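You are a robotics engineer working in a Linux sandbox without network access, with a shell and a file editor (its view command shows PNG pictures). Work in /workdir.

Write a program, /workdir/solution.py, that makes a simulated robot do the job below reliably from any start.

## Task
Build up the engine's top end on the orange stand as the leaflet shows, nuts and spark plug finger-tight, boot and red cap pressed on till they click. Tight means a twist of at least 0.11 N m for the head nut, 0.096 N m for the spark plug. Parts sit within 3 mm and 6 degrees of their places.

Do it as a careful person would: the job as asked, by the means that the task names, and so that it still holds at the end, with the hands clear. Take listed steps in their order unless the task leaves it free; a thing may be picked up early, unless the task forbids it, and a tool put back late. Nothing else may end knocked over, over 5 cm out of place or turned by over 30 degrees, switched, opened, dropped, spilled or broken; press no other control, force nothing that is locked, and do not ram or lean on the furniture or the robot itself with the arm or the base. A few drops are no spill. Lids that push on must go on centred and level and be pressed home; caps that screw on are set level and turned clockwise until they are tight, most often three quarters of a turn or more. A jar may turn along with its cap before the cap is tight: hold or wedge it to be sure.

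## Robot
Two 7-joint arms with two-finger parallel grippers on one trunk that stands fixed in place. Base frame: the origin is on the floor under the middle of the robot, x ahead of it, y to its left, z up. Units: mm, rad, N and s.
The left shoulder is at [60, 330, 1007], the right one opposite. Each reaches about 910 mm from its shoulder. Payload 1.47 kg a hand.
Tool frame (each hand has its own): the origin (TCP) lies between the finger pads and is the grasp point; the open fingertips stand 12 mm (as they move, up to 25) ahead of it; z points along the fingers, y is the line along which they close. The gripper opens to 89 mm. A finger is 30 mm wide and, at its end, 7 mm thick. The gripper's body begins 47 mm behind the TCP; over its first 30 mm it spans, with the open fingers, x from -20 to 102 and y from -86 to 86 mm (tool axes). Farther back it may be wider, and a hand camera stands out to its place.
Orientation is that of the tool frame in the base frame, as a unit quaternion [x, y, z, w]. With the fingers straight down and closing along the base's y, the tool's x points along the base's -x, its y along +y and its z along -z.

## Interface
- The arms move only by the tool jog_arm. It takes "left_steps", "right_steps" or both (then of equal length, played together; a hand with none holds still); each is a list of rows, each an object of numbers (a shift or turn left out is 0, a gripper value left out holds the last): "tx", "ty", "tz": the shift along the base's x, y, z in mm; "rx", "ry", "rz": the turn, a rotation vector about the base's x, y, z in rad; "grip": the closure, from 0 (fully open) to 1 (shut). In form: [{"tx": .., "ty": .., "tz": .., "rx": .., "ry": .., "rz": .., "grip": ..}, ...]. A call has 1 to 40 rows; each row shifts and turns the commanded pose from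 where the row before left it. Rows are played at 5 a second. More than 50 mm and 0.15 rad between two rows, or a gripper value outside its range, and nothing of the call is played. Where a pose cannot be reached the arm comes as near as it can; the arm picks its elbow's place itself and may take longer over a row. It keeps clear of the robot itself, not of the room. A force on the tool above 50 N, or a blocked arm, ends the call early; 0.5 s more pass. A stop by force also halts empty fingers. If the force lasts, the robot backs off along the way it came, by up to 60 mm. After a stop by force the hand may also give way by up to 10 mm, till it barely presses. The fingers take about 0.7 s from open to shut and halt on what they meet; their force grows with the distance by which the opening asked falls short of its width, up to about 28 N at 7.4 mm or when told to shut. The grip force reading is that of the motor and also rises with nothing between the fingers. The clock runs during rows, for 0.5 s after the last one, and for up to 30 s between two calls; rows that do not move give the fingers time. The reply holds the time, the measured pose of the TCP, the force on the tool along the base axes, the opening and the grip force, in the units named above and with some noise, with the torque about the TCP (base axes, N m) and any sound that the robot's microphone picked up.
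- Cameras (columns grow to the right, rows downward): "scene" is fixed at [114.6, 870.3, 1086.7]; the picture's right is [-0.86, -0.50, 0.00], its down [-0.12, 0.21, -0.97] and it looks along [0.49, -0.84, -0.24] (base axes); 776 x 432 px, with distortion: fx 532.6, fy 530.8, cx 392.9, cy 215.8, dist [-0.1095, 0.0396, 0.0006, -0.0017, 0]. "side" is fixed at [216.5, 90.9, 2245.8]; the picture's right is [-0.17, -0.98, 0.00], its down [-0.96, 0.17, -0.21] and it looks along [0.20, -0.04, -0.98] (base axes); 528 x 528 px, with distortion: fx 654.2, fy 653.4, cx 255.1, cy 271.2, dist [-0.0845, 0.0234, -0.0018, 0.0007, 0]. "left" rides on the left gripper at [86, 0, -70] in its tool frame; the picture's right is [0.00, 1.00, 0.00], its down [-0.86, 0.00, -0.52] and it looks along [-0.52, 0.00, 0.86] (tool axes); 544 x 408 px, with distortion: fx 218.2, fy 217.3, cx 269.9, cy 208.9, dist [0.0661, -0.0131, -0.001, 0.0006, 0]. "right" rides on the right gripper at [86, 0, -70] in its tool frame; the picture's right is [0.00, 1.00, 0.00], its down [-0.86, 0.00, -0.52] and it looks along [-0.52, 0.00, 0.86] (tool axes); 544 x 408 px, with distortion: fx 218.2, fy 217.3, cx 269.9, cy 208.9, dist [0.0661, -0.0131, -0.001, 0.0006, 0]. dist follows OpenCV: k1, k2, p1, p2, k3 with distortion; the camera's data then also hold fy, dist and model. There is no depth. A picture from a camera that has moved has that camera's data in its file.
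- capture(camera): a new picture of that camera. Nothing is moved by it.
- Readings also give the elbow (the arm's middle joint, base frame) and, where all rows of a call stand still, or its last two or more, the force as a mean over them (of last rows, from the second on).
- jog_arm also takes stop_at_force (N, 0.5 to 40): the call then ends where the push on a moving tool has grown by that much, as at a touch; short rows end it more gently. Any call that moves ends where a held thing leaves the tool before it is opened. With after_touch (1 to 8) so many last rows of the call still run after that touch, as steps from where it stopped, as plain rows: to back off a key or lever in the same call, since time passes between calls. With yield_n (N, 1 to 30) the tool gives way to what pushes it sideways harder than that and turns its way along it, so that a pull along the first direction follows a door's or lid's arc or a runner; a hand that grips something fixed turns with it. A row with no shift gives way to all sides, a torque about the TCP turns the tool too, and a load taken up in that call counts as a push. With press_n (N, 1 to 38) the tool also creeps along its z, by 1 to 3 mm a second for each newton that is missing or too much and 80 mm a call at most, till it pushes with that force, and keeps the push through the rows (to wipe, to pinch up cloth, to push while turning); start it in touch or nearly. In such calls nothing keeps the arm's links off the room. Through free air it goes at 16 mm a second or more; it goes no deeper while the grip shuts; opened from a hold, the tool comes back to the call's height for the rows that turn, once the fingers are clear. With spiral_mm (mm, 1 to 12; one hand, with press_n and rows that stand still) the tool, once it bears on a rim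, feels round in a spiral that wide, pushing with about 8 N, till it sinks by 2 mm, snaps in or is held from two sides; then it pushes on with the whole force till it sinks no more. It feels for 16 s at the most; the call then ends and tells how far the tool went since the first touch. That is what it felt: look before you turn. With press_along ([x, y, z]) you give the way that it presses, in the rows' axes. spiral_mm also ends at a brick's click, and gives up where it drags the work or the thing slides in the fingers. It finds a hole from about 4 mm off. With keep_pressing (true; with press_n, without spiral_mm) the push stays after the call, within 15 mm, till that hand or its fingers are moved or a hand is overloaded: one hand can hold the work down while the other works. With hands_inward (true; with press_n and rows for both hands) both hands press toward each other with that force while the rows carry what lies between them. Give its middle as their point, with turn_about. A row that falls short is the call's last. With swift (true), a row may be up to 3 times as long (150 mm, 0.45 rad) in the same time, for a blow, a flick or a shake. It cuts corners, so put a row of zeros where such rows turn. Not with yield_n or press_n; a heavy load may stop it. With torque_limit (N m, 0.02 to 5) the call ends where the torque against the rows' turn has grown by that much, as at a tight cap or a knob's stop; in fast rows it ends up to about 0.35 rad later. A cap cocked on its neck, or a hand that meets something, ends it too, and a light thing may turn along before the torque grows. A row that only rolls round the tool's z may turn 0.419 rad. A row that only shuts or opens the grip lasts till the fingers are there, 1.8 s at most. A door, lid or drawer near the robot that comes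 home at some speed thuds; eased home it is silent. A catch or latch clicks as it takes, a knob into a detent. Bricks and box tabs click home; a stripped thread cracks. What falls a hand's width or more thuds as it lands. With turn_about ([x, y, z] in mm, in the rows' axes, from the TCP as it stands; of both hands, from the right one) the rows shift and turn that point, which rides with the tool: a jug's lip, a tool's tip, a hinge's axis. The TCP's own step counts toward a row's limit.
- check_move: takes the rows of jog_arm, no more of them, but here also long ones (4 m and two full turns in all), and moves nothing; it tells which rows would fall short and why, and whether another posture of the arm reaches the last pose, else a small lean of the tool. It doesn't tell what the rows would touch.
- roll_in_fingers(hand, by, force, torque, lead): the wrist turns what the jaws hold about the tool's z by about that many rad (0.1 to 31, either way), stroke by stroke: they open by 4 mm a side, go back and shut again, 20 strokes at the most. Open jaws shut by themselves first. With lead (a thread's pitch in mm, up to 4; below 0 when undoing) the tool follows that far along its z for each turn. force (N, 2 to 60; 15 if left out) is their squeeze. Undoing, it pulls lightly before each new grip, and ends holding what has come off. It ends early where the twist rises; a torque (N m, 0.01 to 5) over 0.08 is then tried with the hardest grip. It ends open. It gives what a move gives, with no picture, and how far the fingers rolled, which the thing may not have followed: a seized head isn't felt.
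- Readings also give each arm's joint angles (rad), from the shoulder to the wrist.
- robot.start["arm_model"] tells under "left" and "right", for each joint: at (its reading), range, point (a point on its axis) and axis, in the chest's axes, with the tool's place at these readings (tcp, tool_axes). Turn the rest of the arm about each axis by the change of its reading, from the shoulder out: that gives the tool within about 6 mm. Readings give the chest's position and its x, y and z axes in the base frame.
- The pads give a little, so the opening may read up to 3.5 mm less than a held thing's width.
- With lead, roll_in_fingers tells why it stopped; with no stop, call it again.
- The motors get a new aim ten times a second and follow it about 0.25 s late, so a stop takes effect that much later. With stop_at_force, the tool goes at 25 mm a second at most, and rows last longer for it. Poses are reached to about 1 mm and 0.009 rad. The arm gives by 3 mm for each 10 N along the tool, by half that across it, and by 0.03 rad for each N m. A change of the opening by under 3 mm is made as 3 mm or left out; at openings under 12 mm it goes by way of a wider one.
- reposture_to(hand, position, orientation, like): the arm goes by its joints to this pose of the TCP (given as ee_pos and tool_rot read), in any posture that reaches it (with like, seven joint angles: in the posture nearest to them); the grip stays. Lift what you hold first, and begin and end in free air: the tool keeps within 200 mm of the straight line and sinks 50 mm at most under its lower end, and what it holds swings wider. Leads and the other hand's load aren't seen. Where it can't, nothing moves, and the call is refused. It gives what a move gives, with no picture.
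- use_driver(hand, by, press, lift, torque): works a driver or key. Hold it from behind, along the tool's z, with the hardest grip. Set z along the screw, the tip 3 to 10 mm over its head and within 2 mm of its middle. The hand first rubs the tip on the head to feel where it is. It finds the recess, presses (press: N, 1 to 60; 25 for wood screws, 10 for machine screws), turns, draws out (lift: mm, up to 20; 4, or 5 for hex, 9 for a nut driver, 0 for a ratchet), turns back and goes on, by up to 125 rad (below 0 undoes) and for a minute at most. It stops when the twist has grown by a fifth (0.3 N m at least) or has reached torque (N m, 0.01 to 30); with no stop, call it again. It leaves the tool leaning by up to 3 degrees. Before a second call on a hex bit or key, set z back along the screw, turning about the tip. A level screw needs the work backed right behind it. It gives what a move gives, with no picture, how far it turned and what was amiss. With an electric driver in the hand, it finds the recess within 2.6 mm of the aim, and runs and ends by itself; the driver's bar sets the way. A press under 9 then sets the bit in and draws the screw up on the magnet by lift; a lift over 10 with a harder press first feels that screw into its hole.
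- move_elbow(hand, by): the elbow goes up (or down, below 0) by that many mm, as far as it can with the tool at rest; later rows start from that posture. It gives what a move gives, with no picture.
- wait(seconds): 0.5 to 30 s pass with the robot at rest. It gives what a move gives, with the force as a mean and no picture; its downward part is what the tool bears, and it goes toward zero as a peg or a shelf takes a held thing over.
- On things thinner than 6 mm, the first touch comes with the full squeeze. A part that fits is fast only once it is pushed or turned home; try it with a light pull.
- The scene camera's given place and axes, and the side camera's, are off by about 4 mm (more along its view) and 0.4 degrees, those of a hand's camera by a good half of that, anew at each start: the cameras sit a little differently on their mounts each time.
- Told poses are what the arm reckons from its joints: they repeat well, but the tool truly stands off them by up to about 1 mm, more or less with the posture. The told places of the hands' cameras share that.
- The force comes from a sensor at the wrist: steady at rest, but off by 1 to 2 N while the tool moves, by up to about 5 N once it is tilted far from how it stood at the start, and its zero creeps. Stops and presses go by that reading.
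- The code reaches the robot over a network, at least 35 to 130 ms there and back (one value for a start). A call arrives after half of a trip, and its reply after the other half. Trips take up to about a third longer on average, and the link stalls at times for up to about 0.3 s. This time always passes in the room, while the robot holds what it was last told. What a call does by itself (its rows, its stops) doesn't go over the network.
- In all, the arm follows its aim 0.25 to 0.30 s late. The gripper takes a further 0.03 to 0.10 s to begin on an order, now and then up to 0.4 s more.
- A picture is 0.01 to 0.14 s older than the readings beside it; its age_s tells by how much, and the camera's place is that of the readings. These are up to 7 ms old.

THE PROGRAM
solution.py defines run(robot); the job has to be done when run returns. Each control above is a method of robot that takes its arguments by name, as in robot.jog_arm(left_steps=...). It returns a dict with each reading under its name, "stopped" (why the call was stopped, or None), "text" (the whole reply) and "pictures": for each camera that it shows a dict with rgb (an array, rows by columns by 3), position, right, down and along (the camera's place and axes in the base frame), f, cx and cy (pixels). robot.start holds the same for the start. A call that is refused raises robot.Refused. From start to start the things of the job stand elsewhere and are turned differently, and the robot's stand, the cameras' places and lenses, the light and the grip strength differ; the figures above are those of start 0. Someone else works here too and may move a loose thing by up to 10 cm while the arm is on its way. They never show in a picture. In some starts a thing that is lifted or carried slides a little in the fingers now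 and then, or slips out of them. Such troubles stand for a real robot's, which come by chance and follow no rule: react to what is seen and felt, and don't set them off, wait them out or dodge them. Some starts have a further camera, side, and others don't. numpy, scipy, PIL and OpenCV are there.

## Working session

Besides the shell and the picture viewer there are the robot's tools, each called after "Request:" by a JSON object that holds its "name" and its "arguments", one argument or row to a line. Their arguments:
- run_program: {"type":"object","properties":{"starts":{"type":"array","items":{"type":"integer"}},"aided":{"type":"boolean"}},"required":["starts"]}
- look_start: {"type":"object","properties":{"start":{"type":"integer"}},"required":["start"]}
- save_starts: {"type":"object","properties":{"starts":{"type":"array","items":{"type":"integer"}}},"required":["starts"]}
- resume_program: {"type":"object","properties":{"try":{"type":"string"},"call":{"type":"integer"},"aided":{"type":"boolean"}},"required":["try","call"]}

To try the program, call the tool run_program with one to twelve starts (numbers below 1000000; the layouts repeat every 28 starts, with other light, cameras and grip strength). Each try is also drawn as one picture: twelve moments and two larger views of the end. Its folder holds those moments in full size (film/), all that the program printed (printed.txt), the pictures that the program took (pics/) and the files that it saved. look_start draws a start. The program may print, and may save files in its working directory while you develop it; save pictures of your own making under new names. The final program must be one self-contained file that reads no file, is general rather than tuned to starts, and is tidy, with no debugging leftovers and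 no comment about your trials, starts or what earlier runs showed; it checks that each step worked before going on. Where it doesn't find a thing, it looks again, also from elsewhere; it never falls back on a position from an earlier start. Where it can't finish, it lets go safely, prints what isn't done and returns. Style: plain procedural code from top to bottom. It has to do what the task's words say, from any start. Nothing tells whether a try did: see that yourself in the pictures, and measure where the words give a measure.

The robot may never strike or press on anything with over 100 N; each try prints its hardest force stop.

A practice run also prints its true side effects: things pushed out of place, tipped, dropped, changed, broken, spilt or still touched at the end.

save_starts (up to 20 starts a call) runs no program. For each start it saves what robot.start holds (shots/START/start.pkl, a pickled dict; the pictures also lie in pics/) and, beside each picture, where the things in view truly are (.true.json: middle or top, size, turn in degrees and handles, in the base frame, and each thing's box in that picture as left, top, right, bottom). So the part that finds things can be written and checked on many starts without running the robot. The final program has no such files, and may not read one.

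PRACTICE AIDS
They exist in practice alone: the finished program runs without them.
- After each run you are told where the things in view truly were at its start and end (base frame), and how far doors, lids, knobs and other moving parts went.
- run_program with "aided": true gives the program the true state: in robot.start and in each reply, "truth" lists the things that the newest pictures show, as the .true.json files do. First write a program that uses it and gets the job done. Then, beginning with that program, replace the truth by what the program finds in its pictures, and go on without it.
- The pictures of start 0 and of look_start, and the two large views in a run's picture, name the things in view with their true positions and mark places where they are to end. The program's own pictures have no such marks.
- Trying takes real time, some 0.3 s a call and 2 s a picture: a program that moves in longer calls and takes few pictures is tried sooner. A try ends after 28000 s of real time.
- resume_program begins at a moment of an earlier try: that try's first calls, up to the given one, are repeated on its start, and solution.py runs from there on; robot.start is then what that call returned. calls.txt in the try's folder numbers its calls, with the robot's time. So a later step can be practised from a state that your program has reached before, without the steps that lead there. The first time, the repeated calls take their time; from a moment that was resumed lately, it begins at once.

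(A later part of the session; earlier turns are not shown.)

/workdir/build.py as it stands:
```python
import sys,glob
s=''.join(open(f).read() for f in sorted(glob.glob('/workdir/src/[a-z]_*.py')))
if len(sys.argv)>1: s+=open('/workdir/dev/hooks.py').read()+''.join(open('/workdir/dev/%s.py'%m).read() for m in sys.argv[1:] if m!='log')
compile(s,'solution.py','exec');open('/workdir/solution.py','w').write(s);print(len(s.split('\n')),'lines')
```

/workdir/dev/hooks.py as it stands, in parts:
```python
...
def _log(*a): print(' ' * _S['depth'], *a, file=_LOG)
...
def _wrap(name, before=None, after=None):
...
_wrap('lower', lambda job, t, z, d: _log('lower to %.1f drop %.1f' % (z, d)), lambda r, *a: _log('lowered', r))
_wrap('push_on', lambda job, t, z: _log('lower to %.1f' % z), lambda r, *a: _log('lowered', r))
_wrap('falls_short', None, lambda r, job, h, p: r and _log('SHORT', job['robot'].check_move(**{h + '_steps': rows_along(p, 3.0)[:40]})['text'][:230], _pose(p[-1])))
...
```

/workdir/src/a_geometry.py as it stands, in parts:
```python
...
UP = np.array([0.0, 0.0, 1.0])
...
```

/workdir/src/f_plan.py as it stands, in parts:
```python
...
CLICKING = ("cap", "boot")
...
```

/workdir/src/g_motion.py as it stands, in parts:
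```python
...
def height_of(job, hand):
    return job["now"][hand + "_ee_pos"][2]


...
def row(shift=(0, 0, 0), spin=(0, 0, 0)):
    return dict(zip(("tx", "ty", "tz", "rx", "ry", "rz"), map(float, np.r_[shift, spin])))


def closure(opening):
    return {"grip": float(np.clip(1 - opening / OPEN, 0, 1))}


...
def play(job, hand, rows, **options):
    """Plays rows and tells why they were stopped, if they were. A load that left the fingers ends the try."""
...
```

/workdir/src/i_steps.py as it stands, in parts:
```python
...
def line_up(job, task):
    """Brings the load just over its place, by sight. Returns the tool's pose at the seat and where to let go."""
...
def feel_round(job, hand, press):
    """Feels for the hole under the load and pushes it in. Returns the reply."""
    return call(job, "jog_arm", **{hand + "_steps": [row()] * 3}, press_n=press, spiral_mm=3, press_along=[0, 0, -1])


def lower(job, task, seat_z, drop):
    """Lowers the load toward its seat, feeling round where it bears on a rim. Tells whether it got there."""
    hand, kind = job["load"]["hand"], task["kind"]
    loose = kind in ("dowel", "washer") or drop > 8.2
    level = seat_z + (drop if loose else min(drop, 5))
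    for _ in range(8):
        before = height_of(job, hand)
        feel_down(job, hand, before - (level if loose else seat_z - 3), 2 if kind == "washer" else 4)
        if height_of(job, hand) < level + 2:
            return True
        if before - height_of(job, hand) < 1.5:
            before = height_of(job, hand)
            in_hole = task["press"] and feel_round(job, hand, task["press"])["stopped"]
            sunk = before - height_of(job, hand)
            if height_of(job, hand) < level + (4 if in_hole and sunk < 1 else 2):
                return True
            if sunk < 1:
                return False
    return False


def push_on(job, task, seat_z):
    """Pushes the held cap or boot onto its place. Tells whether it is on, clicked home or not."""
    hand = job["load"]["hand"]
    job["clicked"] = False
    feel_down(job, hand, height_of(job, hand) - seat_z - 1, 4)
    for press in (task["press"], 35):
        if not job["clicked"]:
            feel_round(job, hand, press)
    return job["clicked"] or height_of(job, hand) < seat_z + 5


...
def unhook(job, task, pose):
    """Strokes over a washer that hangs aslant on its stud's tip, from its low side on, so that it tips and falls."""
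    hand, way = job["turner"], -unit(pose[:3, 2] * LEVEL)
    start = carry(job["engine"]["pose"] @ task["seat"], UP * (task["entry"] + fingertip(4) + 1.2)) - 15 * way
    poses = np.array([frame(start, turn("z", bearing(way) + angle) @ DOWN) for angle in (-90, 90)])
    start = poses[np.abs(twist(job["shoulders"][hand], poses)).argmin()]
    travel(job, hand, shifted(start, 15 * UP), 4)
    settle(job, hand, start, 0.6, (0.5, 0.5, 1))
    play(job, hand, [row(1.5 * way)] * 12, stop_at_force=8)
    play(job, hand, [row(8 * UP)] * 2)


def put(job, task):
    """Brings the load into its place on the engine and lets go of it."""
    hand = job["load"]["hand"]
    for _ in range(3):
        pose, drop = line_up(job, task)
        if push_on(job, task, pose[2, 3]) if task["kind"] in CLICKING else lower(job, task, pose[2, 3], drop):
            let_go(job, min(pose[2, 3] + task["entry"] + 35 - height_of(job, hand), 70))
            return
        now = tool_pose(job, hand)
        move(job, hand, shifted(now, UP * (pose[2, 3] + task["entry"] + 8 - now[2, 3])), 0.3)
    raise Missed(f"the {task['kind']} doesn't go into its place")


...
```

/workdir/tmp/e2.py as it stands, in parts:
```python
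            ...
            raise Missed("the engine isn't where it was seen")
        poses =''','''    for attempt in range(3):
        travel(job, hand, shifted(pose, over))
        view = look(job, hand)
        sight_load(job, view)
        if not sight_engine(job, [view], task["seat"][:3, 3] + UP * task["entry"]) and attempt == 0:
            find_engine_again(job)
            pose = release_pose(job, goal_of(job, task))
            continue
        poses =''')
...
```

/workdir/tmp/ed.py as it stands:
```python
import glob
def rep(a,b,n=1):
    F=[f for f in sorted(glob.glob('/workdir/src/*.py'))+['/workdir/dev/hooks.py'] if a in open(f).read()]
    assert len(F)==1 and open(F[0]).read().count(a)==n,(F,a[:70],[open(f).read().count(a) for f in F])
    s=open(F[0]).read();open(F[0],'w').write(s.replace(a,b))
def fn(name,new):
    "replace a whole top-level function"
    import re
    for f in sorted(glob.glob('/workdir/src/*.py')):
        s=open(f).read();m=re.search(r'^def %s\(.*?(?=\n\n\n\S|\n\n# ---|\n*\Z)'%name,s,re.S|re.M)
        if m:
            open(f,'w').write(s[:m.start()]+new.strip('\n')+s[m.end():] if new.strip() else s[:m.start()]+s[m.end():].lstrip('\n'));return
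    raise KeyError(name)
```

```bash
cd /workdir/tmp; cat > e28.py <<'E'
from ed import *
rep('''    loose = kind in ("dowel", "washer") or drop > 8.2''','''    loose = kind == "dowel" or drop > 8.2''')
rep('''seat_z - 3), 2 if kind == "washer" else 4)''','''seat_z - 3), 4)''')
rep('''in_hole = task["press"] and feel_round(''','''in_hole = feel_round(''')
rep('''def push_on(job, task, seat_z):''','''def slip_on(job, level, leeway):
    """Lowers a washer over its stud's tip till the fingers meet the fins. False if it bears on the tip."""
    hand = job["load"]["hand"]
    for _ in range(3):
        play(job, hand, [row(-UP)] * int(height_of(job, hand) - level + 2.5), stop_at_force=2)
        if height_of(job, hand) < level + leeway:
            return True
    return False


def push_on(job, task, seat_z):''')
rep('''    for _ in range(3):
        pose, drop = line_up(job, task)
        if push_on(job, task, pose[2, 3]) if task["kind"] in CLICKING else lower(job, task, pose[2, 3], drop):
''','''    for attempt in range(3):
        pose, drop = line_up(job, task)
        if task["kind"] == "washer":
            there = slip_on(job, pose[2, 3] + drop, 0.3 + attempt)
        else:
            there = push_on(job, task, pose[2, 3]) if task["kind"] in CLICKING else lower(job, task, pose[2, 3], drop)
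        if there:
''')
rep('''_wrap('push_on',''','''_wrap('slip_on', lambda job, z, d: _log('lower to %.1f slip' % z), lambda r, *a: _log('lowered', r))
_wrap('push_on',''')
E
python e28.py; python mkres.py 033_start127 look057 'check_seat(job, "left", task, task["seat"])' 033_start127 step18 'do_step(job, task)' 033_start131 look091 'check_seat(job, "left", task, task["seat"]); job["to do"].pop(0); do_step(job, job["to do"][0])'; cd ..; python build.py resume
```

```text
033_start127 call ['273', '393.0', 's', 'jog_arm'] 393.0
033_start127 call ['620', '1121.3', 's', 'jog_arm'] 1121.3
033_start131 call ['413', '645.7', 's', 'jog_arm'] 645.7
2331 lines
```

Request:
{"name": "resume_program", "arguments": {
  "try": "033_start127",
  "call": 273
}}

```text
start 127: the program ran to its end; ended at 407 s after 12 calls; force stops 0; side effects: none; picture: runs/037_start127/film.png
truly, at the start (base frame, mm): crankcase middle [559.0, 22.0, 823.0], turned -86.0 degrees; base gasket middle [566.0, 351.0, 756.0], turned -12.0 degrees; cylinder barrel middle [620.0, 180.0, 779.0], turned -97.0 degrees; hollow dowel middle [431.0, 450.0, 748.0], turned 117.0 degrees; hollow dowel middle [533.0, 151.0, 757.0], turned -170.0 degrees; hollow dowel middle [381.0, 388.0, 748.0], turned -74.0 degrees; hollow dowel middle [633.0, 437.0, 757.0], turned -179.0 degrees; head gasket middle [661.0, -334.0, 755.0], turned 174.0 degrees; cylinder head middle [620.0, -184.0, 762.0], turned 54.0 degrees; copper washer middle [505.0, -132.0, 758.0], turned -90.0 degrees; copper washer middle [505.0, -192.0, 758.0], turned -90.0 degrees; copper washer middle [505.0, -252.0, 758.0], turned -90.0 degrees; copper washer middle [505.0, -312.0, 758.0], turned -90.0 degrees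; head nut middle [440.0, 35.0, 746.0], turned -46.0 degrees; head nut middle [443.0, -326.0, 755.0], turned -102.0 degrees; head nut middle [380.0, -404.0, 746.0], turned -63.0 degrees
truly, at the end (base frame, mm): crankcase middle [559.0, 22.0, 823.0], turned -86.0 degrees; base gasket middle [575.0, 23.0, 817.0], turned 4.0 degrees; cylinder barrel middle [576.0, 17.0, 847.0], turned -86.0 degrees; cylinder head middle [575.0, 22.0, 892.0], turned 94.0 degrees; copper washer middle [604.0, 57.0, 894.0], turned -162.0 degrees; copper washer middle [541.0, 53.0, 894.0], turned -77.0 degrees; copper washer middle [505.0, -252.0, 758.0], turned -90.0 degrees; copper washer middle [505.0, -312.0, 758.0], turned -90.0 degrees; head nut middle [440.0, 35.0, 746.0], turned -46.0 degrees; head nut middle [443.0, -326.0, 755.0], turned -102.0 degrees; head nut middle [380.0, -404.0, 746.0], turned -63.0 degrees; head nut middle [382.0, -179.0, 746.0], turned 0.0 degrees; spark plug middle [518.0, 262.0, 757.0], turned 3.0 degrees; plug boot middle [426.0, 310.0, 759.0], turned -1.0 degrees; inlet cap middle [502.0, 18.0, 812.0], turned -87.0 degrees; leaflet middle [825.0, 75.0, 873.0], turned -87.0 degrees
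```

```bash
cd /workdir/tmp; cut -c1-200 ../runs/037_start127/log.txt; time OMP_NUM_THREADS=1 python s1.py; cd ..; python build.py log
```

```text
 look 1 ['check_seat']
 engine 0.64 0.37 [574.5  22.2 740.1] az-86.0 tilt0.0 raw [574.6  22.2 740.3] az-86.0 tilt0.0
 seen washer ['0.67/1.00', '0.80/1.00'] [-0.1  0.1 11.4] az-3.7 tilt55.6 
 .395 l j5 [541.   52.1 943.9] ln0 tw-60 F [-0.5, -0.9, 0.3] Mz -0.02 op 23.8 J [ 0.5  1.2 -1.4] 
 look 2 ['check_seat']
 engine 0.66 0.34 [574.4  22.2 740.1] az-86.0 tilt0.0 raw [574.5  22.4 740.1] az-86.0 tilt0.1
 seen washer ['0.79/1.00', '0.85/1.00'] [-0.3  0.  11. ] az-6.6 tilt55.4 
 UNHOOK
  .399 l j15 [539.9  36.3 947.8] ln0 tw29 F [-0.7, -0.2, -0.5] Mz -0.01 op 3.5 J [0.8 1.4 0. ] 
  .400 l j1 [539.5  37.8 932.5] ln0 tw29 F [-0.3, -0.1, 0.0] Mz -0.01 op 3.5 J [0.8 1.3 0. ] 
  .403 l j12 [540.5  54.7 932.9] ln0 tw27 F [-0.5, -0.6, -0.2] Mz -0.02 op 3.5 J [ 0.8  1.3 -0. ] 
  .404 l j2 [540.9  54.9 948.9] ln0 tw27 F [-0.9, -0.2, -0.4] Mz -0.01 op 3.5 J [0.7 1.3 0. ] 
 .407 l j9 [540.4  52.2 946.6] ln0 tw60 F [-0.7, 0.0, -0.3] Mz -0.01 op 3.5 J [0.8 1.4 0.5] 
 look 3 ['check_seat']
 engine 0.73 0.33 [574.8  22.1 740.1] az-86.0 tilt0.0 raw [574.8  22.1 740.1] az-86.0 tilt0.0
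 seen washer ['0.19/0.19', '0.26/0.44'] [-0.3 -0.4 -1.2] az-0.2 tilt0.4 
start112 mount 0.00 0.00 19 19 [] 256 MB
start113 mount 0.01 0.00 19 19 [] 258 MB
start114 mount 0.00 0.00 19 19 [] 262 MB
start115 mount 0.00 0.00 19 19 [] 262 MB
start116 mount 0.00 0.01 19 19 [] 262 MB
start117 mount 0.00 0.00 19 19 [] 262 MB
start118 mount 0.00 0.00 19 19 ['nut d2.6 a173 0.87/0.87'] 262 MB
start119 mount 0.01 0.01 19 19 [] 263 MB
start120 mount 0.00 0.00 19 19 ['nut d1.1 a152 0.70/0.74'] 263 MB
start121 mount 0.01 0.00 19 19 [] 263 MB
start122 mount 0.00 0.00 19 19 [] 263 MB
start123 mount 0.00 0.00 19 19 [] 263 MB
2315 lines
real	2m23.832s
user	2m23.838s
sys	0m2.276s
```

```bash
cd /workdir/tmp; python - <<'E'
from ed import *
rep('''    play(job, hand, [row(8 * UP)] * 2)
''','''    play(job, hand, [row(8 * UP)] * 2 + [closure(30)])
''')
E
cd ..; python build.py log
```

```text
2315 lines
```

Request:
{"name": "run_program", "arguments": {
  "starts": [136,137,138,139,140,141,142,143,144,145,146,147]
}}

```text
start 136: the program ran to its end; ended at 1212 s after 732 calls; force stops 0; side effects: none; picture: runs/038_start136/film.png
truly, at the start (base frame, mm): crankcase middle [505.0, 40.0, 823.0], turned 92.0 degrees; base gasket middle [606.0, 376.0, 758.0], turned -54.0 degrees; cylinder barrel middle [657.0, 192.0, 779.0], turned 11.0 degrees; hollow dowel middle [381.0, 210.0, 746.0], turned -92.0 degrees; hollow dowel middle [483.0, 337.0, 757.0], turned 84.0 degrees; hollow dowel middle [471.0, 424.0, 757.0], turned 100.0 degrees; hollow dowel middle [400.0, 320.0, 757.0], turned -122.0 degrees; head gasket middle [607.0, -270.0, 758.0], turned 173.0 degrees; cylinder head middle [612.0, -162.0, 762.0], turned -90.0 degrees; copper washer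 middle [505.0, -132.0, 758.0], turned -90.0 degrees; copper washer middle [505.0, -192.0, 758.0], turned -90.0 degrees; copper washer middle [505.0, -252.0, 758.0], turned -90.0 degrees; copper washer middle [505.0, -312.0, 758.0], turned -90.0 degrees; head nut middle [389.0, 8.0, 746.0], turned 177.0 degrees; head nut middle [663.0, -370.0, 755.0], turned 176.0 degrees; head nut middle [413.0, -313.0, 755.0], turned 129.0 degrees
truly, at the end (base frame, mm): crankcase middle [505.0, 40.0, 823.0], turned 92.0 degrees; base gasket middle [489.0, 40.0, 817.0], turned -178.0 degrees; cylinder barrel middle [489.0, 45.0, 847.0], turned 92.0 degrees; hollow dowel middle [520.0, 73.0, 816.0], turned -162.0 degrees; hollow dowel middle [459.0, 6.0, 816.0], turned 171.0 degrees; hollow dowel middle [459.0, 6.0, 877.0], turned -9.0 degrees; hollow dowel middle [520.0, 73.0, 877.0], turned -122.0 degrees; head gasket middle [490.0, 39.0, 878.0], turned -178.0 degrees; cylinder head middle [490.0, 40.0, 892.0], turned -88.0 degrees; copper washer middle [520.0, 73.0, 894.0], turned 38.0 degrees; copper washer middle [457.0, 70.0, 894.0], turned 170.0 degrees; copper washer middle [459.0, 6.0, 894.0], turned -70.0 degrees; copper washer middle [522.0, 9.0, 894.0], turned -122.0 degrees; head nut middle [457.0, 70.0, 908.0], turned 79.0 degrees; head nut middle [459.0, 6.0, 908.0], turned 160.0 degrees; head nut middle [521.0, 72.0, 908.0], turned 118.0 degrees
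the dowel isn't where it was seen; trying again
the nut can't be taken as it lies; trying again
the nut slipped out of the fingers; trying again

start 137: the program ran to its end; ended at 1148 s after 652 calls; force stops 0; side effects: none; picture: runs/038_start137/film.png
truly, at the start (base frame, mm): crankcase middle [624.0, 76.0, 823.0], turned -105.0 degrees; base gasket middle [715.0, 417.0, 758.0], turned -90.0 degrees; cylinder barrel middle [546.0, 512.0, 776.0], turned 88.0 degrees; hollow dowel middle [640.0, 253.0, 757.0], turned -30.0 degrees; hollow dowel middle [621.0, 300.0, 757.0], turned 70.0 degrees; hollow dowel middle [640.0, 344.0, 757.0], turned -99.0 degrees; hollow dowel middle [623.0, 373.0, 757.0], turned -72.0 degrees; head gasket middle [782.0, -232.0, 752.0], turned 56.0 degrees; cylinder head middle [678.0, -107.0, 762.0], turned -93.0 degrees; copper washer middle [605.0, -82.0, 758.0], turned -90.0 degrees; copper washer middle [605.0, -142.0, 758.0], turned -90.0 degrees; copper washer middle [605.0, -202.0, 758.0], turned -90.0 degrees; copper washer middle [605.0, -262.0, 758.0], turned -90.0 degrees; head nut middle [494.0, 50.0, 746.0], turned 157.0 degrees; head nut middle [613.0, -330.0, 755.0], turned -58.0 degrees; head nut middle [636.0, -274.0, 755.0], turned -25.0 degrees
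truly, at the end (base frame, mm): crankcase middle [624.0, 76.0, 823.0], turned -105.0 degrees; base gasket middle [638.0, 72.0, 817.0], turned 164.0 degrees; cylinder barrel middle [637.0, 66.0, 847.0], turned -106.0 degrees; hollow dowel middle [599.0, 50.0, 816.0], turned 112.0 degrees; hollow dowel middle [678.0, 94.0, 816.0], turned -59.0 degrees; hollow dowel middle [599.0, 50.0, 877.0], turned -160.0 degrees; head gasket middle [638.0, 72.0, 878.0], turned 75.0 degrees; cylinder head middle [638.0, 73.0, 892.0], turned -105.0 degrees; copper washer middle [661.0, 33.0, 894.0], turned 163.0 degrees; copper washer middle [617.0, 112.0, 894.0], turned -153.0 degrees; copper washer middle [678.0, 94.0, 894.0], turned -146.0 degrees; copper washer middle [600.0, 50.0, 894.0], turned -10.0 degrees; head nut middle [599.0, 50.0, 908.0], turned 96.0 degrees; head nut middle [678.0, 94.0, 908.0], turned -91.0 degrees; head nut middle [661.0, 33.0, 908.0], turned 168.0 degrees; head nut middle [616.0, 111.0, 908.0], turned 67.0 degrees
the fingers didn't get hold of the nut; trying again
the nut slipped out of the fingers; trying again
the nut can't be taken as it lies; trying again
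the nut can't be taken as it lies; trying again

start 138: the program ran to its end; ended at 1188 s after 633 calls; force stops 0; side effects: none; picture: runs/038_start138/film.png
truly, at the start (base frame, mm): crankcase middle [706.0, 136.0, 823.0], turned 6.0 degrees; base gasket middle [759.0, 477.0, 758.0], turned -177.0 degrees; cylinder barrel middle [760.0, 345.0, 779.0], turned -89.0 degrees; hollow dowel middle [675.0, 450.0, 757.0], turned -166.0 degrees; hollow dowel middle [638.0, 352.0, 757.0], turned -171.0 degrees; hollow dowel middle [628.0, 531.0, 757.0], turned 149.0 degrees; hollow dowel middle [633.0, 476.0, 757.0], turned -148.0 degrees; head gasket middle [740.0, -242.0, 755.0], turned -113.0 degrees; cylinder head middle [755.0, -98.0, 762.0], turned 82.0 degrees; copper washer middle [650.0, -36.0, 758.0], turned -89.0 degrees; copper washer middle [651.0, -96.0, 758.0], turned -89.0 degrees; copper washer middle [652.0, -156.0, 758.0], turned -89.0 degrees; copper washer middle [653.0, -216.0, 758.0], turned -89.0 degrees; head nut middle [540.0, 154.0, 746.0], turned 117.0 degrees; head nut middle [594.0, -309.0, 746.0], turned -93.0 degrees; head nut middle [618.0, -245.0, 755.0], turned 158.0 degrees
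truly, at the end (base frame, mm): crankcase middle [686.0, 142.0, 823.0], turned 6.0 degrees; base gasket middle [684.0, 158.0, 817.0], turned -173.0 degrees; cylinder barrel middle [691.0, 158.0, 847.0], turned 7.0 degrees; hollow dowel middle [720.0, 129.0, 877.0], turned 174.0 degrees; hollow dowel middle [720.0, 129.0, 816.0], turned -94.0 degrees; hollow dowel middle [649.0, 186.0, 877.0], turned 175.0 degrees; hollow dowel middle [649.0, 185.0, 816.0], turned -95.0 degrees; head gasket middle [685.0, 157.0, 878.0], turned -83.0 degrees; cylinder head middle [685.0, 158.0, 892.0], turned 6.0 degrees; copper washer middle [713.0, 193.0, 894.0], turned -107.0 degrees; copper washer middle [649.0, 186.0, 894.0], turned -53.0 degrees; copper washer middle [720.0, 129.0, 894.0], turned -56.0 degrees; copper washer middle [656.0, 122.0, 894.0], turned 19.0 degrees; head nut middle [649.0, 185.0, 908.0], turned 66.0 degrees; head nut middle [720.0, 129.0, 908.0], turned -75.0 degrees; head nut middle [713.0, 192.0, 908.0], turned -3.0 degrees
the boot can't be taken as it lies; trying again

start 139: the program ran to its end; ended at 1320 s after 790 calls; force stops 0; side effects: none; picture: runs/038_start139/film.png
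truly, at the start (base frame, mm): crankcase middle [686.0, 37.0, 823.0], turned 92.0 degrees; base gasket middle [767.0, 402.0, 758.0], turned 177.0 degrees; cylinder barrel middle [759.0, 244.0, 779.0], turned -3.0 degrees; hollow dowel middle [669.0, 433.0, 757.0], turned 7.0 degrees; hollow dowel middle [567.0, 311.0, 757.0], turned 36.0 degrees; hollow dowel middle [621.0, 393.0, 757.0], turned 122.0 degrees; hollow dowel middle [553.0, 225.0, 757.0], turned -30.0 degrees; head gasket middle [675.0, -313.0, 759.0], turned 30.0 degrees; cylinder head middle [762.0, -162.0, 762.0], turned -90.0 degrees; copper washer middle [655.0, -132.0, 758.0], turned -90.0 degrees; copper washer middle [655.0, -192.0, 758.0], turned -90.0 degrees; copper washer middle [655.0, -252.0, 758.0], turned -90.0 degrees; copper washer middle [655.0, -312.0, 758.0], turned -90.0 degrees; head nut middle [734.0, -53.0, 746.0], turned -175.0 degrees; head nut middle [593.0, -281.0, 755.0], turned 83.0 degrees; head nut middle [812.0, -327.0, 755.0], turned -11.0 degrees
truly, at the end (base frame, mm): crankcase middle [657.0, 53.0, 823.0], turned 94.0 degrees; base gasket middle [644.0, 52.0, 817.0], turned 94.0 degrees; cylinder barrel middle [643.0, 57.0, 847.0], turned 94.0 degrees; hollow dowel middle [613.0, 17.0, 816.0], turned -7.0 degrees; hollow dowel middle [673.0, 86.0, 816.0], turned 61.0 degrees; hollow dowel middle [673.0, 86.0, 877.0], turned 150.0 degrees; hollow dowel middle [613.0, 17.0, 877.0], turned 15.0 degrees; head gasket middle [644.0, 51.0, 878.0], turned 94.0 degrees; cylinder head middle [643.0, 52.0, 892.0], turned -86.0 degrees; copper washer middle [608.0, 81.0, 894.0], turned -2.0 degrees; copper washer middle [672.0, 86.0, 894.0], turned 129.0 degrees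; copper washer middle [613.0, 17.0, 894.0], turned 61.0 degrees; copper washer middle [677.0, 22.0, 894.0], turned -26.0 degrees; head nut middle [613.0, 17.0, 908.0], turned -136.0 degrees; head nut middle [608.0, 81.0, 908.0], turned 83.0 degrees; head nut middle [677.0, 22.0, 908.0], turned 128.0 degrees
the washer can't be taken as it lies; trying again
the washer can't be taken as it lies; trying again
the washer slipped out of the fingers over its place
the washer slipped out of the fingers; trying again
the washer slipped out of the fingers; trying again
the fingers didn't get hold of the nut; trying again
the nut can't be taken as it lies; trying again

start 140: the program ran to its end; ended at 1137 s after 643 calls; force stops 0; side effects: none; picture: runs/038_start140/film.png
truly, at the start (base frame, mm): crankcase middle [663.0, -11.0, 823.0], turned -84.0 degrees; base gasket middle [715.0, 317.0, 758.0], turned -90.0 degrees; cylinder barrel middle [712.0, 166.0, 779.0], turned -90.0 degrees; hollow dowel middle [787.0, 122.0, 757.0], turned -153.0 degrees; hollow dowel middle [490.0, 400.0, 748.0], turned 176.0 degrees; hollow dowel middle [542.0, 400.0, 748.0], turned 127.0 degrees; hollow dowel middle [515.0, 86.0, 748.0], turned 27.0 degrees; head gasket middle [759.0, -412.0, 752.0], turned -36.0 degrees; cylinder head middle [709.0, -204.0, 762.0], turned -87.0 degrees; copper washer middle [600.0, -180.0, 758.0], turned -87.0 degrees; copper washer middle [604.0, -240.0, 758.0], turned -87.0 degrees; copper washer middle [607.0, -300.0, 758.0], turned -87.0 degrees; copper washer middle [611.0, -360.0, 758.0], turned -87.0 degrees; head nut middle [489.0, -161.0, 755.0], turned 118.0 degrees; head nut middle [653.0, -388.0, 755.0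], turned 55.0 degrees; head nut middle [502.0, -272.0, 755.0], turned 45.0 degrees
truly, at the end (base frame, mm): crankcase middle [617.0, -30.0, 823.0], turned -84.0 degrees; base gasket middle [632.0, -29.0, 817.0], turned -84.0 degrees; cylinder barrel middle [633.0, -35.0, 847.0], turned -83.0 degrees; hollow dowel middle [604.0, -64.0, 877.0], turned 130.0 degrees; hollow dowel middle [660.0, 6.0, 816.0], turned -117.0 degrees; hollow dowel middle [604.0, -64.0, 816.0], turned -140.0 degrees; head gasket middle [632.0, -29.0, 878.0], turned -84.0 degrees; cylinder head middle [632.0, -29.0, 892.0], turned -84.0 degrees; copper washer middle [604.0, -64.0, 894.0], turned 104.0 degrees; copper washer middle [661.0, 7.0, 894.0], turned -6.0 degrees; copper washer middle [597.0, 0.0, 894.0], turned -75.0 degrees; copper washer middle [667.0, -57.0, 894.0], turned 112.0 degrees; head nut middle [667.0, -57.0, 908.0], turned 130.0 degrees; head nut middle [604.0, -64.0, 908.0], turned 93.0 degrees; head nut middle [597.0, 0.0, 908.0], turned 86.0 degrees; head nut middle [660.0, 7.0, 908.0], turned 65.0 degrees
the head gasket slipped out of the fingers; trying again
the plug slipped out of the fingers; trying again

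start 141: the program ran to its end; ended at 1145 s after 666 calls; force stops 0; side effects: none; picture: runs/038_start141/film.png
truly, at the start (base frame, mm): crankcase middle [722.0, 19.0, 823.0], turned -93.0 degrees; base gasket middle [740.0, 363.0, 757.0], turned -16.0 degrees; cylinder barrel middle [762.0, 216.0, 779.0], turned -90.0 degrees; hollow dowel middle [666.0, 451.0, 748.0], turned -157.0 degrees; hollow dowel middle [617.0, 270.0, 757.0], turned 41.0 degrees; hollow dowel middle [543.0, 190.0, 757.0], turned -106.0 degrees; hollow dowel middle [608.0, 87.0, 748.0], turned 27.0 degrees; head gasket middle [773.0, -363.0, 754.0], turned -42.0 degrees; cylinder head middle [746.0, -193.0, 762.0], turned 102.0 degrees; copper washer middle [663.0, -133.0, 758.0], turned -91.0 degrees; copper washer middle [662.0, -193.0, 758.0], turned -91.0 degrees; copper washer middle [661.0, -253.0, 758.0], turned -91.0 degrees; copper washer middle [661.0, -313.0, 758.0], turned -91.0 degrees; head nut middle [533.0, 15.0, 746.0], turned 96.0 degrees; head nut middle [574.0, -162.0, 755.0], turned -141.0 degrees; head nut middle [657.0, -422.0, 746.0], turned 11.0 degrees
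truly, at the end (base frame, mm): crankcase middle [627.0, 51.0, 823.0], turned -93.0 degrees; base gasket middle [642.0, 50.0, 817.0], turned -3.0 degrees; cylinder barrel middle [642.0, 44.0, 847.0], turned -93.0 degrees; hollow dowel middle [676.0, 80.0, 877.0], turned -78.0 degrees; hollow dowel middle [676.0, 80.0, 816.0], turned 75.0 degrees; hollow dowel middle [609.0, 20.0, 877.0], turned -15.0 degrees; head gasket middle [643.0, 50.0, 878.0], turned -4.0 degrees; cylinder head middle [643.0, 51.0, 892.0], turned 86.0 degrees; copper washer middle [613.0, 84.0, 894.0], turned 2.0 degrees; copper washer middle [676.0, 81.0, 894.0], turned -144.0 degrees; copper washer middle [608.0, 21.0, 894.0], turned -36.0 degrees; copper washer middle [672.0, 16.0, 894.0], turned -111.0 degrees; head nut middle [608.0, 20.0, 908.0], turned 99.0 degrees; head nut middle [612.0, 84.0, 908.0], turned 75.0 degrees; head nut middle [676.0, 81.0, 908.0], turned -113.0 degrees; head nut middle [672.0, 17.0, 908.0], turned 116.0 degrees
a pose is out of the arm's reach; trying again

start 142: the program ran to its end; ended at 1098 s after 625 calls; force stops 0; side effects: none; picture: runs/038_start142/film.png
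truly, at the start (base frame, mm): crankcase middle [672.0, 81.0, 823.0], turned -79.0 degrees; base gasket middle [665.0, 417.0, 758.0], turned -90.0 degrees; cylinder barrel middle [632.0, 254.0, 779.0], turned -5.0 degrees; hollow dowel middle [515.0, 489.0, 757.0], turned 26.0 degrees; hollow dowel middle [482.0, 489.0, 757.0], turned -50.0 degrees; hollow dowel middle [496.0, 245.0, 757.0], turned 155.0 degrees; hollow dowel middle [456.0, 237.0, 757.0], turned 16.0 degrees; head gasket middle [626.0, -314.0, 754.0], turned 85.0 degrees; cylinder head middle [639.0, -115.0, 762.0], turned -90.0 degrees; copper washer middle [532.0, -84.0, 758.0], turned -90.0 degrees; copper washer middle [532.0, -144.0, 758.0], turned -90.0 degrees; copper washer middle [531.0, -204.0, 758.0], turned -90.0 degrees; copper washer middle [531.0, -264.0, 758.0], turned -90.0 degrees; head nut middle [445.0, 110.0, 746.0], turned -177.0 degrees; head nut middle [466.0, -328.0, 755.0], turned -88.0 degrees; head nut middle [492.0, -257.0, 755.0], turned 36.0 degrees
truly, at the end (base frame, mm): crankcase middle [646.0, 94.0, 823.0], turned -76.0 degrees; base gasket middle [662.0, 97.0, 817.0], turned 104.0 degrees; cylinder barrel middle [663.0, 92.0, 847.0], turned -76.0 degrees; hollow dowel middle [685.0, 136.0, 877.0], turned 154.0 degrees; hollow dowel middle [685.0, 136.0, 816.0], turned 18.0 degrees; hollow dowel middle [638.0, 59.0, 816.0], turned 138.0 degrees; hollow dowel middle [638.0, 59.0, 877.0], turned 19.0 degrees; head gasket middle [662.0, 97.0, 878.0], turned -166.0 degrees; cylinder head middle [662.0, 98.0, 892.0], turned -76.0 degrees; copper washer middle [684.0, 136.0, 894.0], turned -174.0 degrees; copper washer middle [700.0, 74.0, 894.0], turned -89.0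 degrees; copper washer middle [623.0, 120.0, 894.0], turned -109.0 degrees; copper washer middle [638.0, 59.0, 894.0], turned -161.0 degrees; head nut middle [638.0, 59.0, 908.0], turned 171.0 degrees; head nut middle [622.0, 121.0, 908.0], turned 36.0 degrees; head nut middle [700.0, 74.0, 908.0], turned 135.0 degrees
the nut can't be taken as it lies; trying again

start 143: the program ran to its end; ended at 1205 s after 688 calls; force stops 0; side effects: none; picture: runs/038_start143/film.png
truly, at the start (base frame, mm): crankcase middle [707.0, 79.0, 823.0], turned 169.0 degrees; base gasket middle [592.0, 500.0, 748.0], turned 78.0 degrees; cylinder barrel middle [712.0, 266.0, 779.0], turned -90.0 degrees; hollow dowel middle [481.0, 399.0, 748.0], turned 171.0 degrees; hollow dowel middle [545.0, 261.0, 757.0], turned 16.0 degrees; hollow dowel middle [645.0, 380.0, 757.0], turned 127.0 degrees; hollow dowel middle [531.0, 206.0, 757.0], turned 41.0 degrees; head gasket middle [736.0, -333.0, 751.0], turned 21.0 degrees; cylinder head middle [712.0, -112.0, 762.0], turned -90.0 degrees; copper washer middle [605.0, -82.0, 758.0], turned -90.0 degrees; copper washer middle [605.0, -142.0, 758.0], turned -90.0 degrees; copper washer middle [605.0, -202.0, 758.0], turned -90.0 degrees; copper washer middle [605.0, -262.0, 758.0], turned -90.0 degrees; head nut middle [544.0, 46.0, 746.0], turned -56.0 degrees; head nut middle [515.0, -122.0, 755.0], turned 2.0 degrees; head nut middle [569.0, -285.0, 755.0], turned -74.0 degrees
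truly, at the end (base frame, mm): crankcase middle [661.0, 92.0, 823.0], turned 167.0 degrees; base gasket middle [657.0, 77.0, 817.0], turned -13.0 degrees; cylinder barrel middle [651.0, 79.0, 847.0], turned 167.0 degrees; hollow dowel middle [633.0, 116.0, 877.0], turned 147.0 degrees; hollow dowel middle [681.0, 40.0, 816.0], turned -138.0 degrees; hollow dowel middle [681.0, 39.0, 877.0], turned 88.0 degrees; hollow dowel middle [633.0, 116.0, 816.0], turned 28.0 degrees; head gasket middle [657.0, 77.0, 878.0], turned 167.0 degrees; cylinder head middle [657.0, 77.0, 892.0], turned -13.0 degrees; copper washer middle [633.0, 116.0, 894.0], turned -90.0 degrees; copper washer middle [696.0, 101.0, 894.0], turned -68.0 degrees; copper washer middle [618.0, 54.0, 894.0], turned -91.0 degrees; copper washer middle [681.0, 39.0, 894.0], turned -93.0 degrees; head nut middle [681.0, 39.0, 908.0], turned 52.0 degrees; head nut middle [633.0, 116.0, 908.0], turned 56.0 degrees; head nut middle [696.0, 102.0, 908.0], turned -35.0 degrees
the dowel slipped out of the fingers over its place
the dowel isn't seen in its place; trying again
the nut slipped out of the fingers; trying again

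start 144: the program ran to its end; ended at 767 s after 473 calls; force stops 0; side effects: none; picture: runs/038_start144/film.png
truly, at the start (base frame, mm): crankcase middle [563.0, 126.0, 823.0], turned -180.0 degrees; base gasket middle [615.0, 467.0, 758.0], turned -90.0 degrees; cylinder barrel middle [646.0, 285.0, 779.0], turned -154.0 degrees; hollow dowel middle [553.0, 467.0, 757.0], turned -98.0 degrees; hollow dowel middle [492.0, 549.0, 748.0], turned 116.0 degrees; hollow dowel middle [521.0, 296.0, 757.0], turned -128.0 degrees; hollow dowel middle [460.0, 298.0, 757.0], turned -177.0 degrees; head gasket middle [655.0, -192.0, 753.0], turned -115.0 degrees; cylinder head middle [593.0, -73.0, 762.0], turned -90.0 degrees; copper washer middle [486.0, -42.0, 758.0], turned -90.0 degrees; copper washer middle [486.0, -102.0, 758.0], turned -90.0 degrees; copper washer middle [486.0, -162.0, 758.0], turned -90.0 degrees; copper washer middle [485.0, -222.0, 758.0], turned -90.0 degrees; head nut middle [416.0, 44.0, 746.0], turned -54.0 degrees; head nut middle [470.0, -269.0, 755.0], turned 33.0 degrees; head nut middle [423.0, -119.0, 755.0], turned -86.0 degrees
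truly, at the end (base frame, mm): crankcase middle [559.0, 126.0, 823.0], turned -180.0 degrees; base gasket middle [559.0, 111.0, 817.0], turned -180.0 degrees; cylinder barrel middle [553.0, 111.0, 847.0], turned 180.0 degrees; hollow dowel middle [591.0, 79.0, 877.0], turned 0.0 degrees; head gasket middle [607.0, 66.0, 887.0], turned 46.0 degrees; cylinder head middle [558.0, 112.0, 895.0], turned 1.0 degrees; copper washer middle [486.0, -42.0, 758.0], turned -90.0 degrees; copper washer middle [486.0, -102.0, 758.0], turned -90.0 degrees; copper washer middle [486.0, -162.0, 758.0], turned -90.0 degrees; copper washer middle [485.0, -222.0, 758.0], turned -90.0 degrees; head nut middle [416.0, 44.0, 746.0], turned -54.0 degrees; head nut middle [470.0, -269.0, 755.0], turned 33.0 degrees; head nut middle [423.0, -119.0, 755.0], turned -86.0 degrees; head nut middle [538.0, -278.0, 755.0], turned -106.0 degrees; spark plug middle [398.0, 394.0, 757.0], turned -50.0 degrees; plug boot middle [565.0, 538.0, 759.0], turned 19.0 degrees
the head gasket slipped out of the fingers over its place
the head isn't seen in its place; trying again
the head doesn't go into its place; trying again
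the head isn't seen in its place; trying again
stopped: no head can be found
not done: head, washer, washer, washer, washer, nut, nut, nut, nut, plug, boot

start 145: the program ran to its end; ended at 1020 s after 707 calls; force stops 0; side effects: none; picture: runs/038_start145/film.png
truly, at the start (base frame, mm): crankcase middle [700.0, 93.0, 823.0], turned 94.0 degrees; base gasket middle [815.0, 417.0, 758.0], turned -90.0 degrees; cylinder barrel middle [690.0, 507.0, 777.0], turned 164.0 degrees; hollow dowel middle [775.0, 341.0, 757.0], turned -163.0 degrees; hollow dowel middle [608.0, 351.0, 757.0], turned 180.0 degrees; hollow dowel middle [629.0, 208.0, 757.0], turned 122.0 degrees; hollow dowel middle [728.0, 418.0, 757.0], turned -139.0 degrees; head gasket middle [784.0, -337.0, 750.0], turned 70.0 degrees; cylinder head middle [812.0, -112.0, 762.0], turned -90.0 degrees; copper washer middle [705.0, -82.0, 758.0], turned -90.0 degrees; copper washer middle [705.0, -142.0, 758.0], turned -90.0 degrees; copper washer middle [705.0, -202.0, 758.0], turned -90.0 degrees; copper washer middle [705.0, -262.0, 758.0], turned -90.0 degrees; head nut middle [761.0, -25.0, 753.0], turned 3.0 degrees; head nut middle [581.0, -215.0, 746.0], turned -178.0 degrees; head nut middle [665.0, -317.0, 755.0], turned -131.0 degrees
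truly, at the end (base frame, mm): crankcase middle [680.0, 103.0, 823.0], turned 95.0 degrees; base gasket middle [666.0, 102.0, 817.0], turned -85.0 degrees; cylinder barrel middle [665.0, 108.0, 847.0], turned 95.0 degrees; hollow dowel middle [636.0, 67.0, 816.0], turned -77.0 degrees; hollow dowel middle [694.0, 136.0, 816.0], turned 101.0 degrees; hollow dowel middle [694.0, 137.0, 877.0], turned 43.0 degrees; hollow dowel middle [636.0, 67.0, 877.0], turned -149.0 degrees; head gasket middle [666.0, 103.0, 878.0], turned 5.0 degrees; cylinder head middle [666.0, 102.0, 892.0], turned -85.0 degrees; copper washer middle [630.0, 130.0, 894.0], turned -137.0 degrees; copper washer middle [669.0, -173.0, 750.0], turned 16.0 degrees; copper washer middle [637.0, 67.0, 894.0], turned -59.0 degrees; copper washer middle [693.0, 137.0, 894.0], turned -123.0 degrees; head nut middle [761.0, -25.0, 753.0], turned 3.0 degrees; head nut middle [581.0, -215.0, 746.0], turned -178.0 degrees; head nut middle [665.0, -317.0, 755.0], turned -131.0 degrees
the washer slipped out of the fingers; trying again
the fingers didn't get hold of the washer; trying again
the fingers didn't get hold of the washer; trying again
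the fingers didn't get hold of the washer; trying again
the washer can't be taken as it lies; trying again
stopped: the washer couldn't be fitted
not done: washer, nut, nut, nut, nut, plug, boot

start 146: the program ran to its end; ended at 1149 s after 662 calls; force stops 0; side effects: none; picture: runs/038_start146/film.png
truly, at the start (base frame, mm): crankcase middle [597.0, 112.0, 823.0], turned -88.0 degrees; base gasket middle [531.0, 510.0, 755.0], turned -173.0 degrees; cylinder barrel middle [581.0, 371.0, 779.0], turned -60.0 degrees; hollow dowel middle [587.0, 254.0, 748.0], turned 85.0 degrees; hollow dowel middle [429.0, 471.0, 757.0], turned 146.0 degrees; hollow dowel middle [390.0, 523.0, 757.0], turned 0.0 degrees; hollow dowel middle [406.0, 271.0, 757.0], turned 14.0 degrees; head gasket middle [581.0, -275.0, 752.0], turned -42.0 degrees; cylinder head middle [595.0, -99.0, 762.0], turned 27.0 degrees; copper washer middle [505.0, -32.0, 758.0], turned -90.0 degrees; copper washer middle [505.0, -92.0, 758.0], turned -90.0 degrees; copper washer middle [505.0, -152.0, 758.0], turned -90.0 degrees; copper washer middle [505.0, -212.0, 758.0], turned -90.0 degrees; head nut middle [389.0, 129.0, 746.0], turned 73.0 degrees; head nut middle [378.0, -43.0, 746.0], turned -21.0 degrees; head nut middle [415.0, -257.0, 755.0], turned 107.0 degrees
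truly, at the end (base frame, mm): crankcase middle [597.0, 112.0, 823.0], turned -87.0 degrees; base gasket middle [612.0, 112.0, 817.0], turned -177.0 degrees; cylinder barrel middle [612.0, 106.0, 847.0], turned -87.0 degrees; hollow dowel middle [642.0, 146.0, 816.0], turned -4.0 degrees; head gasket middle [611.0, 113.0, 878.0], turned 3.0 degrees; cylinder head middle [612.0, 113.0, 892.0], turned 94.0 degrees; copper washer middle [579.0, 143.0, 894.0], turned -108.0 degrees; copper washer middle [645.0, 82.0, 894.0], turned -99.0 degrees; copper washer middle [642.0, 146.0, 894.0], turned 174.0 degrees; copper washer middle [581.0, 79.0, 894.0], turned -12.0 degrees; head nut middle [642.0, 146.0, 908.0], turned 15.0 degrees; head nut middle [578.0, 143.0, 908.0], turned 143.0 degrees; head nut middle [581.0, 79.0, 908.0], turned 33.0 degrees; head nut middle [645.0, 82.0, 908.0], turned 124.0 degrees; spark plug middle [612.0, 113.0, 922.0], turned 63.0 degrees; plug boot middle [612.0, 113.0, 946.0], turned 164.0 degrees
the fingers didn't get hold of the base gasket; trying again
the washer can't be made out; trying again
the nut can't be taken as it lies; trying again
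the nut can't be taken as it lies; trying again

start 147: the program ran to its end; ended at 1149 s after 623 calls; force stops 0; side effects: none; picture: runs/038_start147/film.png
truly, at the start (base frame, mm): crankcase middle [663.0, 127.0, 823.0], turned -88.0 degrees; base gasket middle [715.0, 467.0, 758.0], turned -90.0 degrees; cylinder barrel middle [712.0, 316.0, 779.0], turned -90.0 degrees; hollow dowel middle [544.0, 495.0, 757.0], turned 115.0 degrees; hollow dowel middle [603.0, 249.0, 757.0], turned -179.0 degrees; hollow dowel middle [482.0, 448.0, 748.0], turned -153.0 degrees; hollow dowel middle [612.0, 437.0, 757.0], turned 130.0 degrees; head gasket middle [720.0, -233.0, 758.0], turned -102.0 degrees; cylinder head middle [710.0, -48.0, 762.0], turned 81.0 degrees; copper washer middle [605.0, -32.0, 758.0], turned -90.0 degrees; copper washer middle [605.0, -92.0, 758.0], turned -90.0 degrees; copper washer middle [605.0, -152.0, 758.0], turned -90.0 degrees; copper washer middle [605.0, -212.0, 758.0], turned -90.0 degrees; head nut middle [539.0, 32.0, 746.0], turned 118.0 degrees; head nut middle [500.0, -84.0, 755.0], turned 110.0 degrees; head nut middle [800.0, -232.0, 751.0], turned 70.0 degrees
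truly, at the end (base frame, mm): crankcase middle [662.0, 127.0, 823.0], turned -88.0 degrees; base gasket middle [678.0, 128.0, 817.0], turned -179.0 degrees; cylinder barrel middle [678.0, 122.0, 847.0], turned -89.0 degrees; hollow dowel middle [646.0, 95.0, 816.0], turned 148.0 degrees; hollow dowel middle [646.0, 95.0, 877.0], turned -99.0 degrees; hollow dowel middle [708.0, 161.0, 877.0], turned 126.0 degrees; hollow dowel middle [708.0, 161.0, 816.0], turned 125.0 degrees; head gasket middle [677.0, 127.0, 878.0], turned -88.0 degrees; cylinder head middle [677.0, 128.0, 892.0], turned 92.0 degrees; copper washer middle [644.0, 158.0, 894.0], turned 122.0 degrees; copper washer middle [708.0, 161.0, 894.0], turned 5.0 degrees; copper washer middle [710.0, 97.0, 894.0], turned -139.0 degrees; copper washer middle [646.0, 95.0, 894.0], turned 0.0 degrees; head nut middle [644.0, 159.0, 908.0], turned 22.0 degrees; head nut middle [646.0, 95.0, 908.0], turned 41.0 degrees; head nut middle [708.0, 161.0, 908.0], turned 14.0 degrees
```

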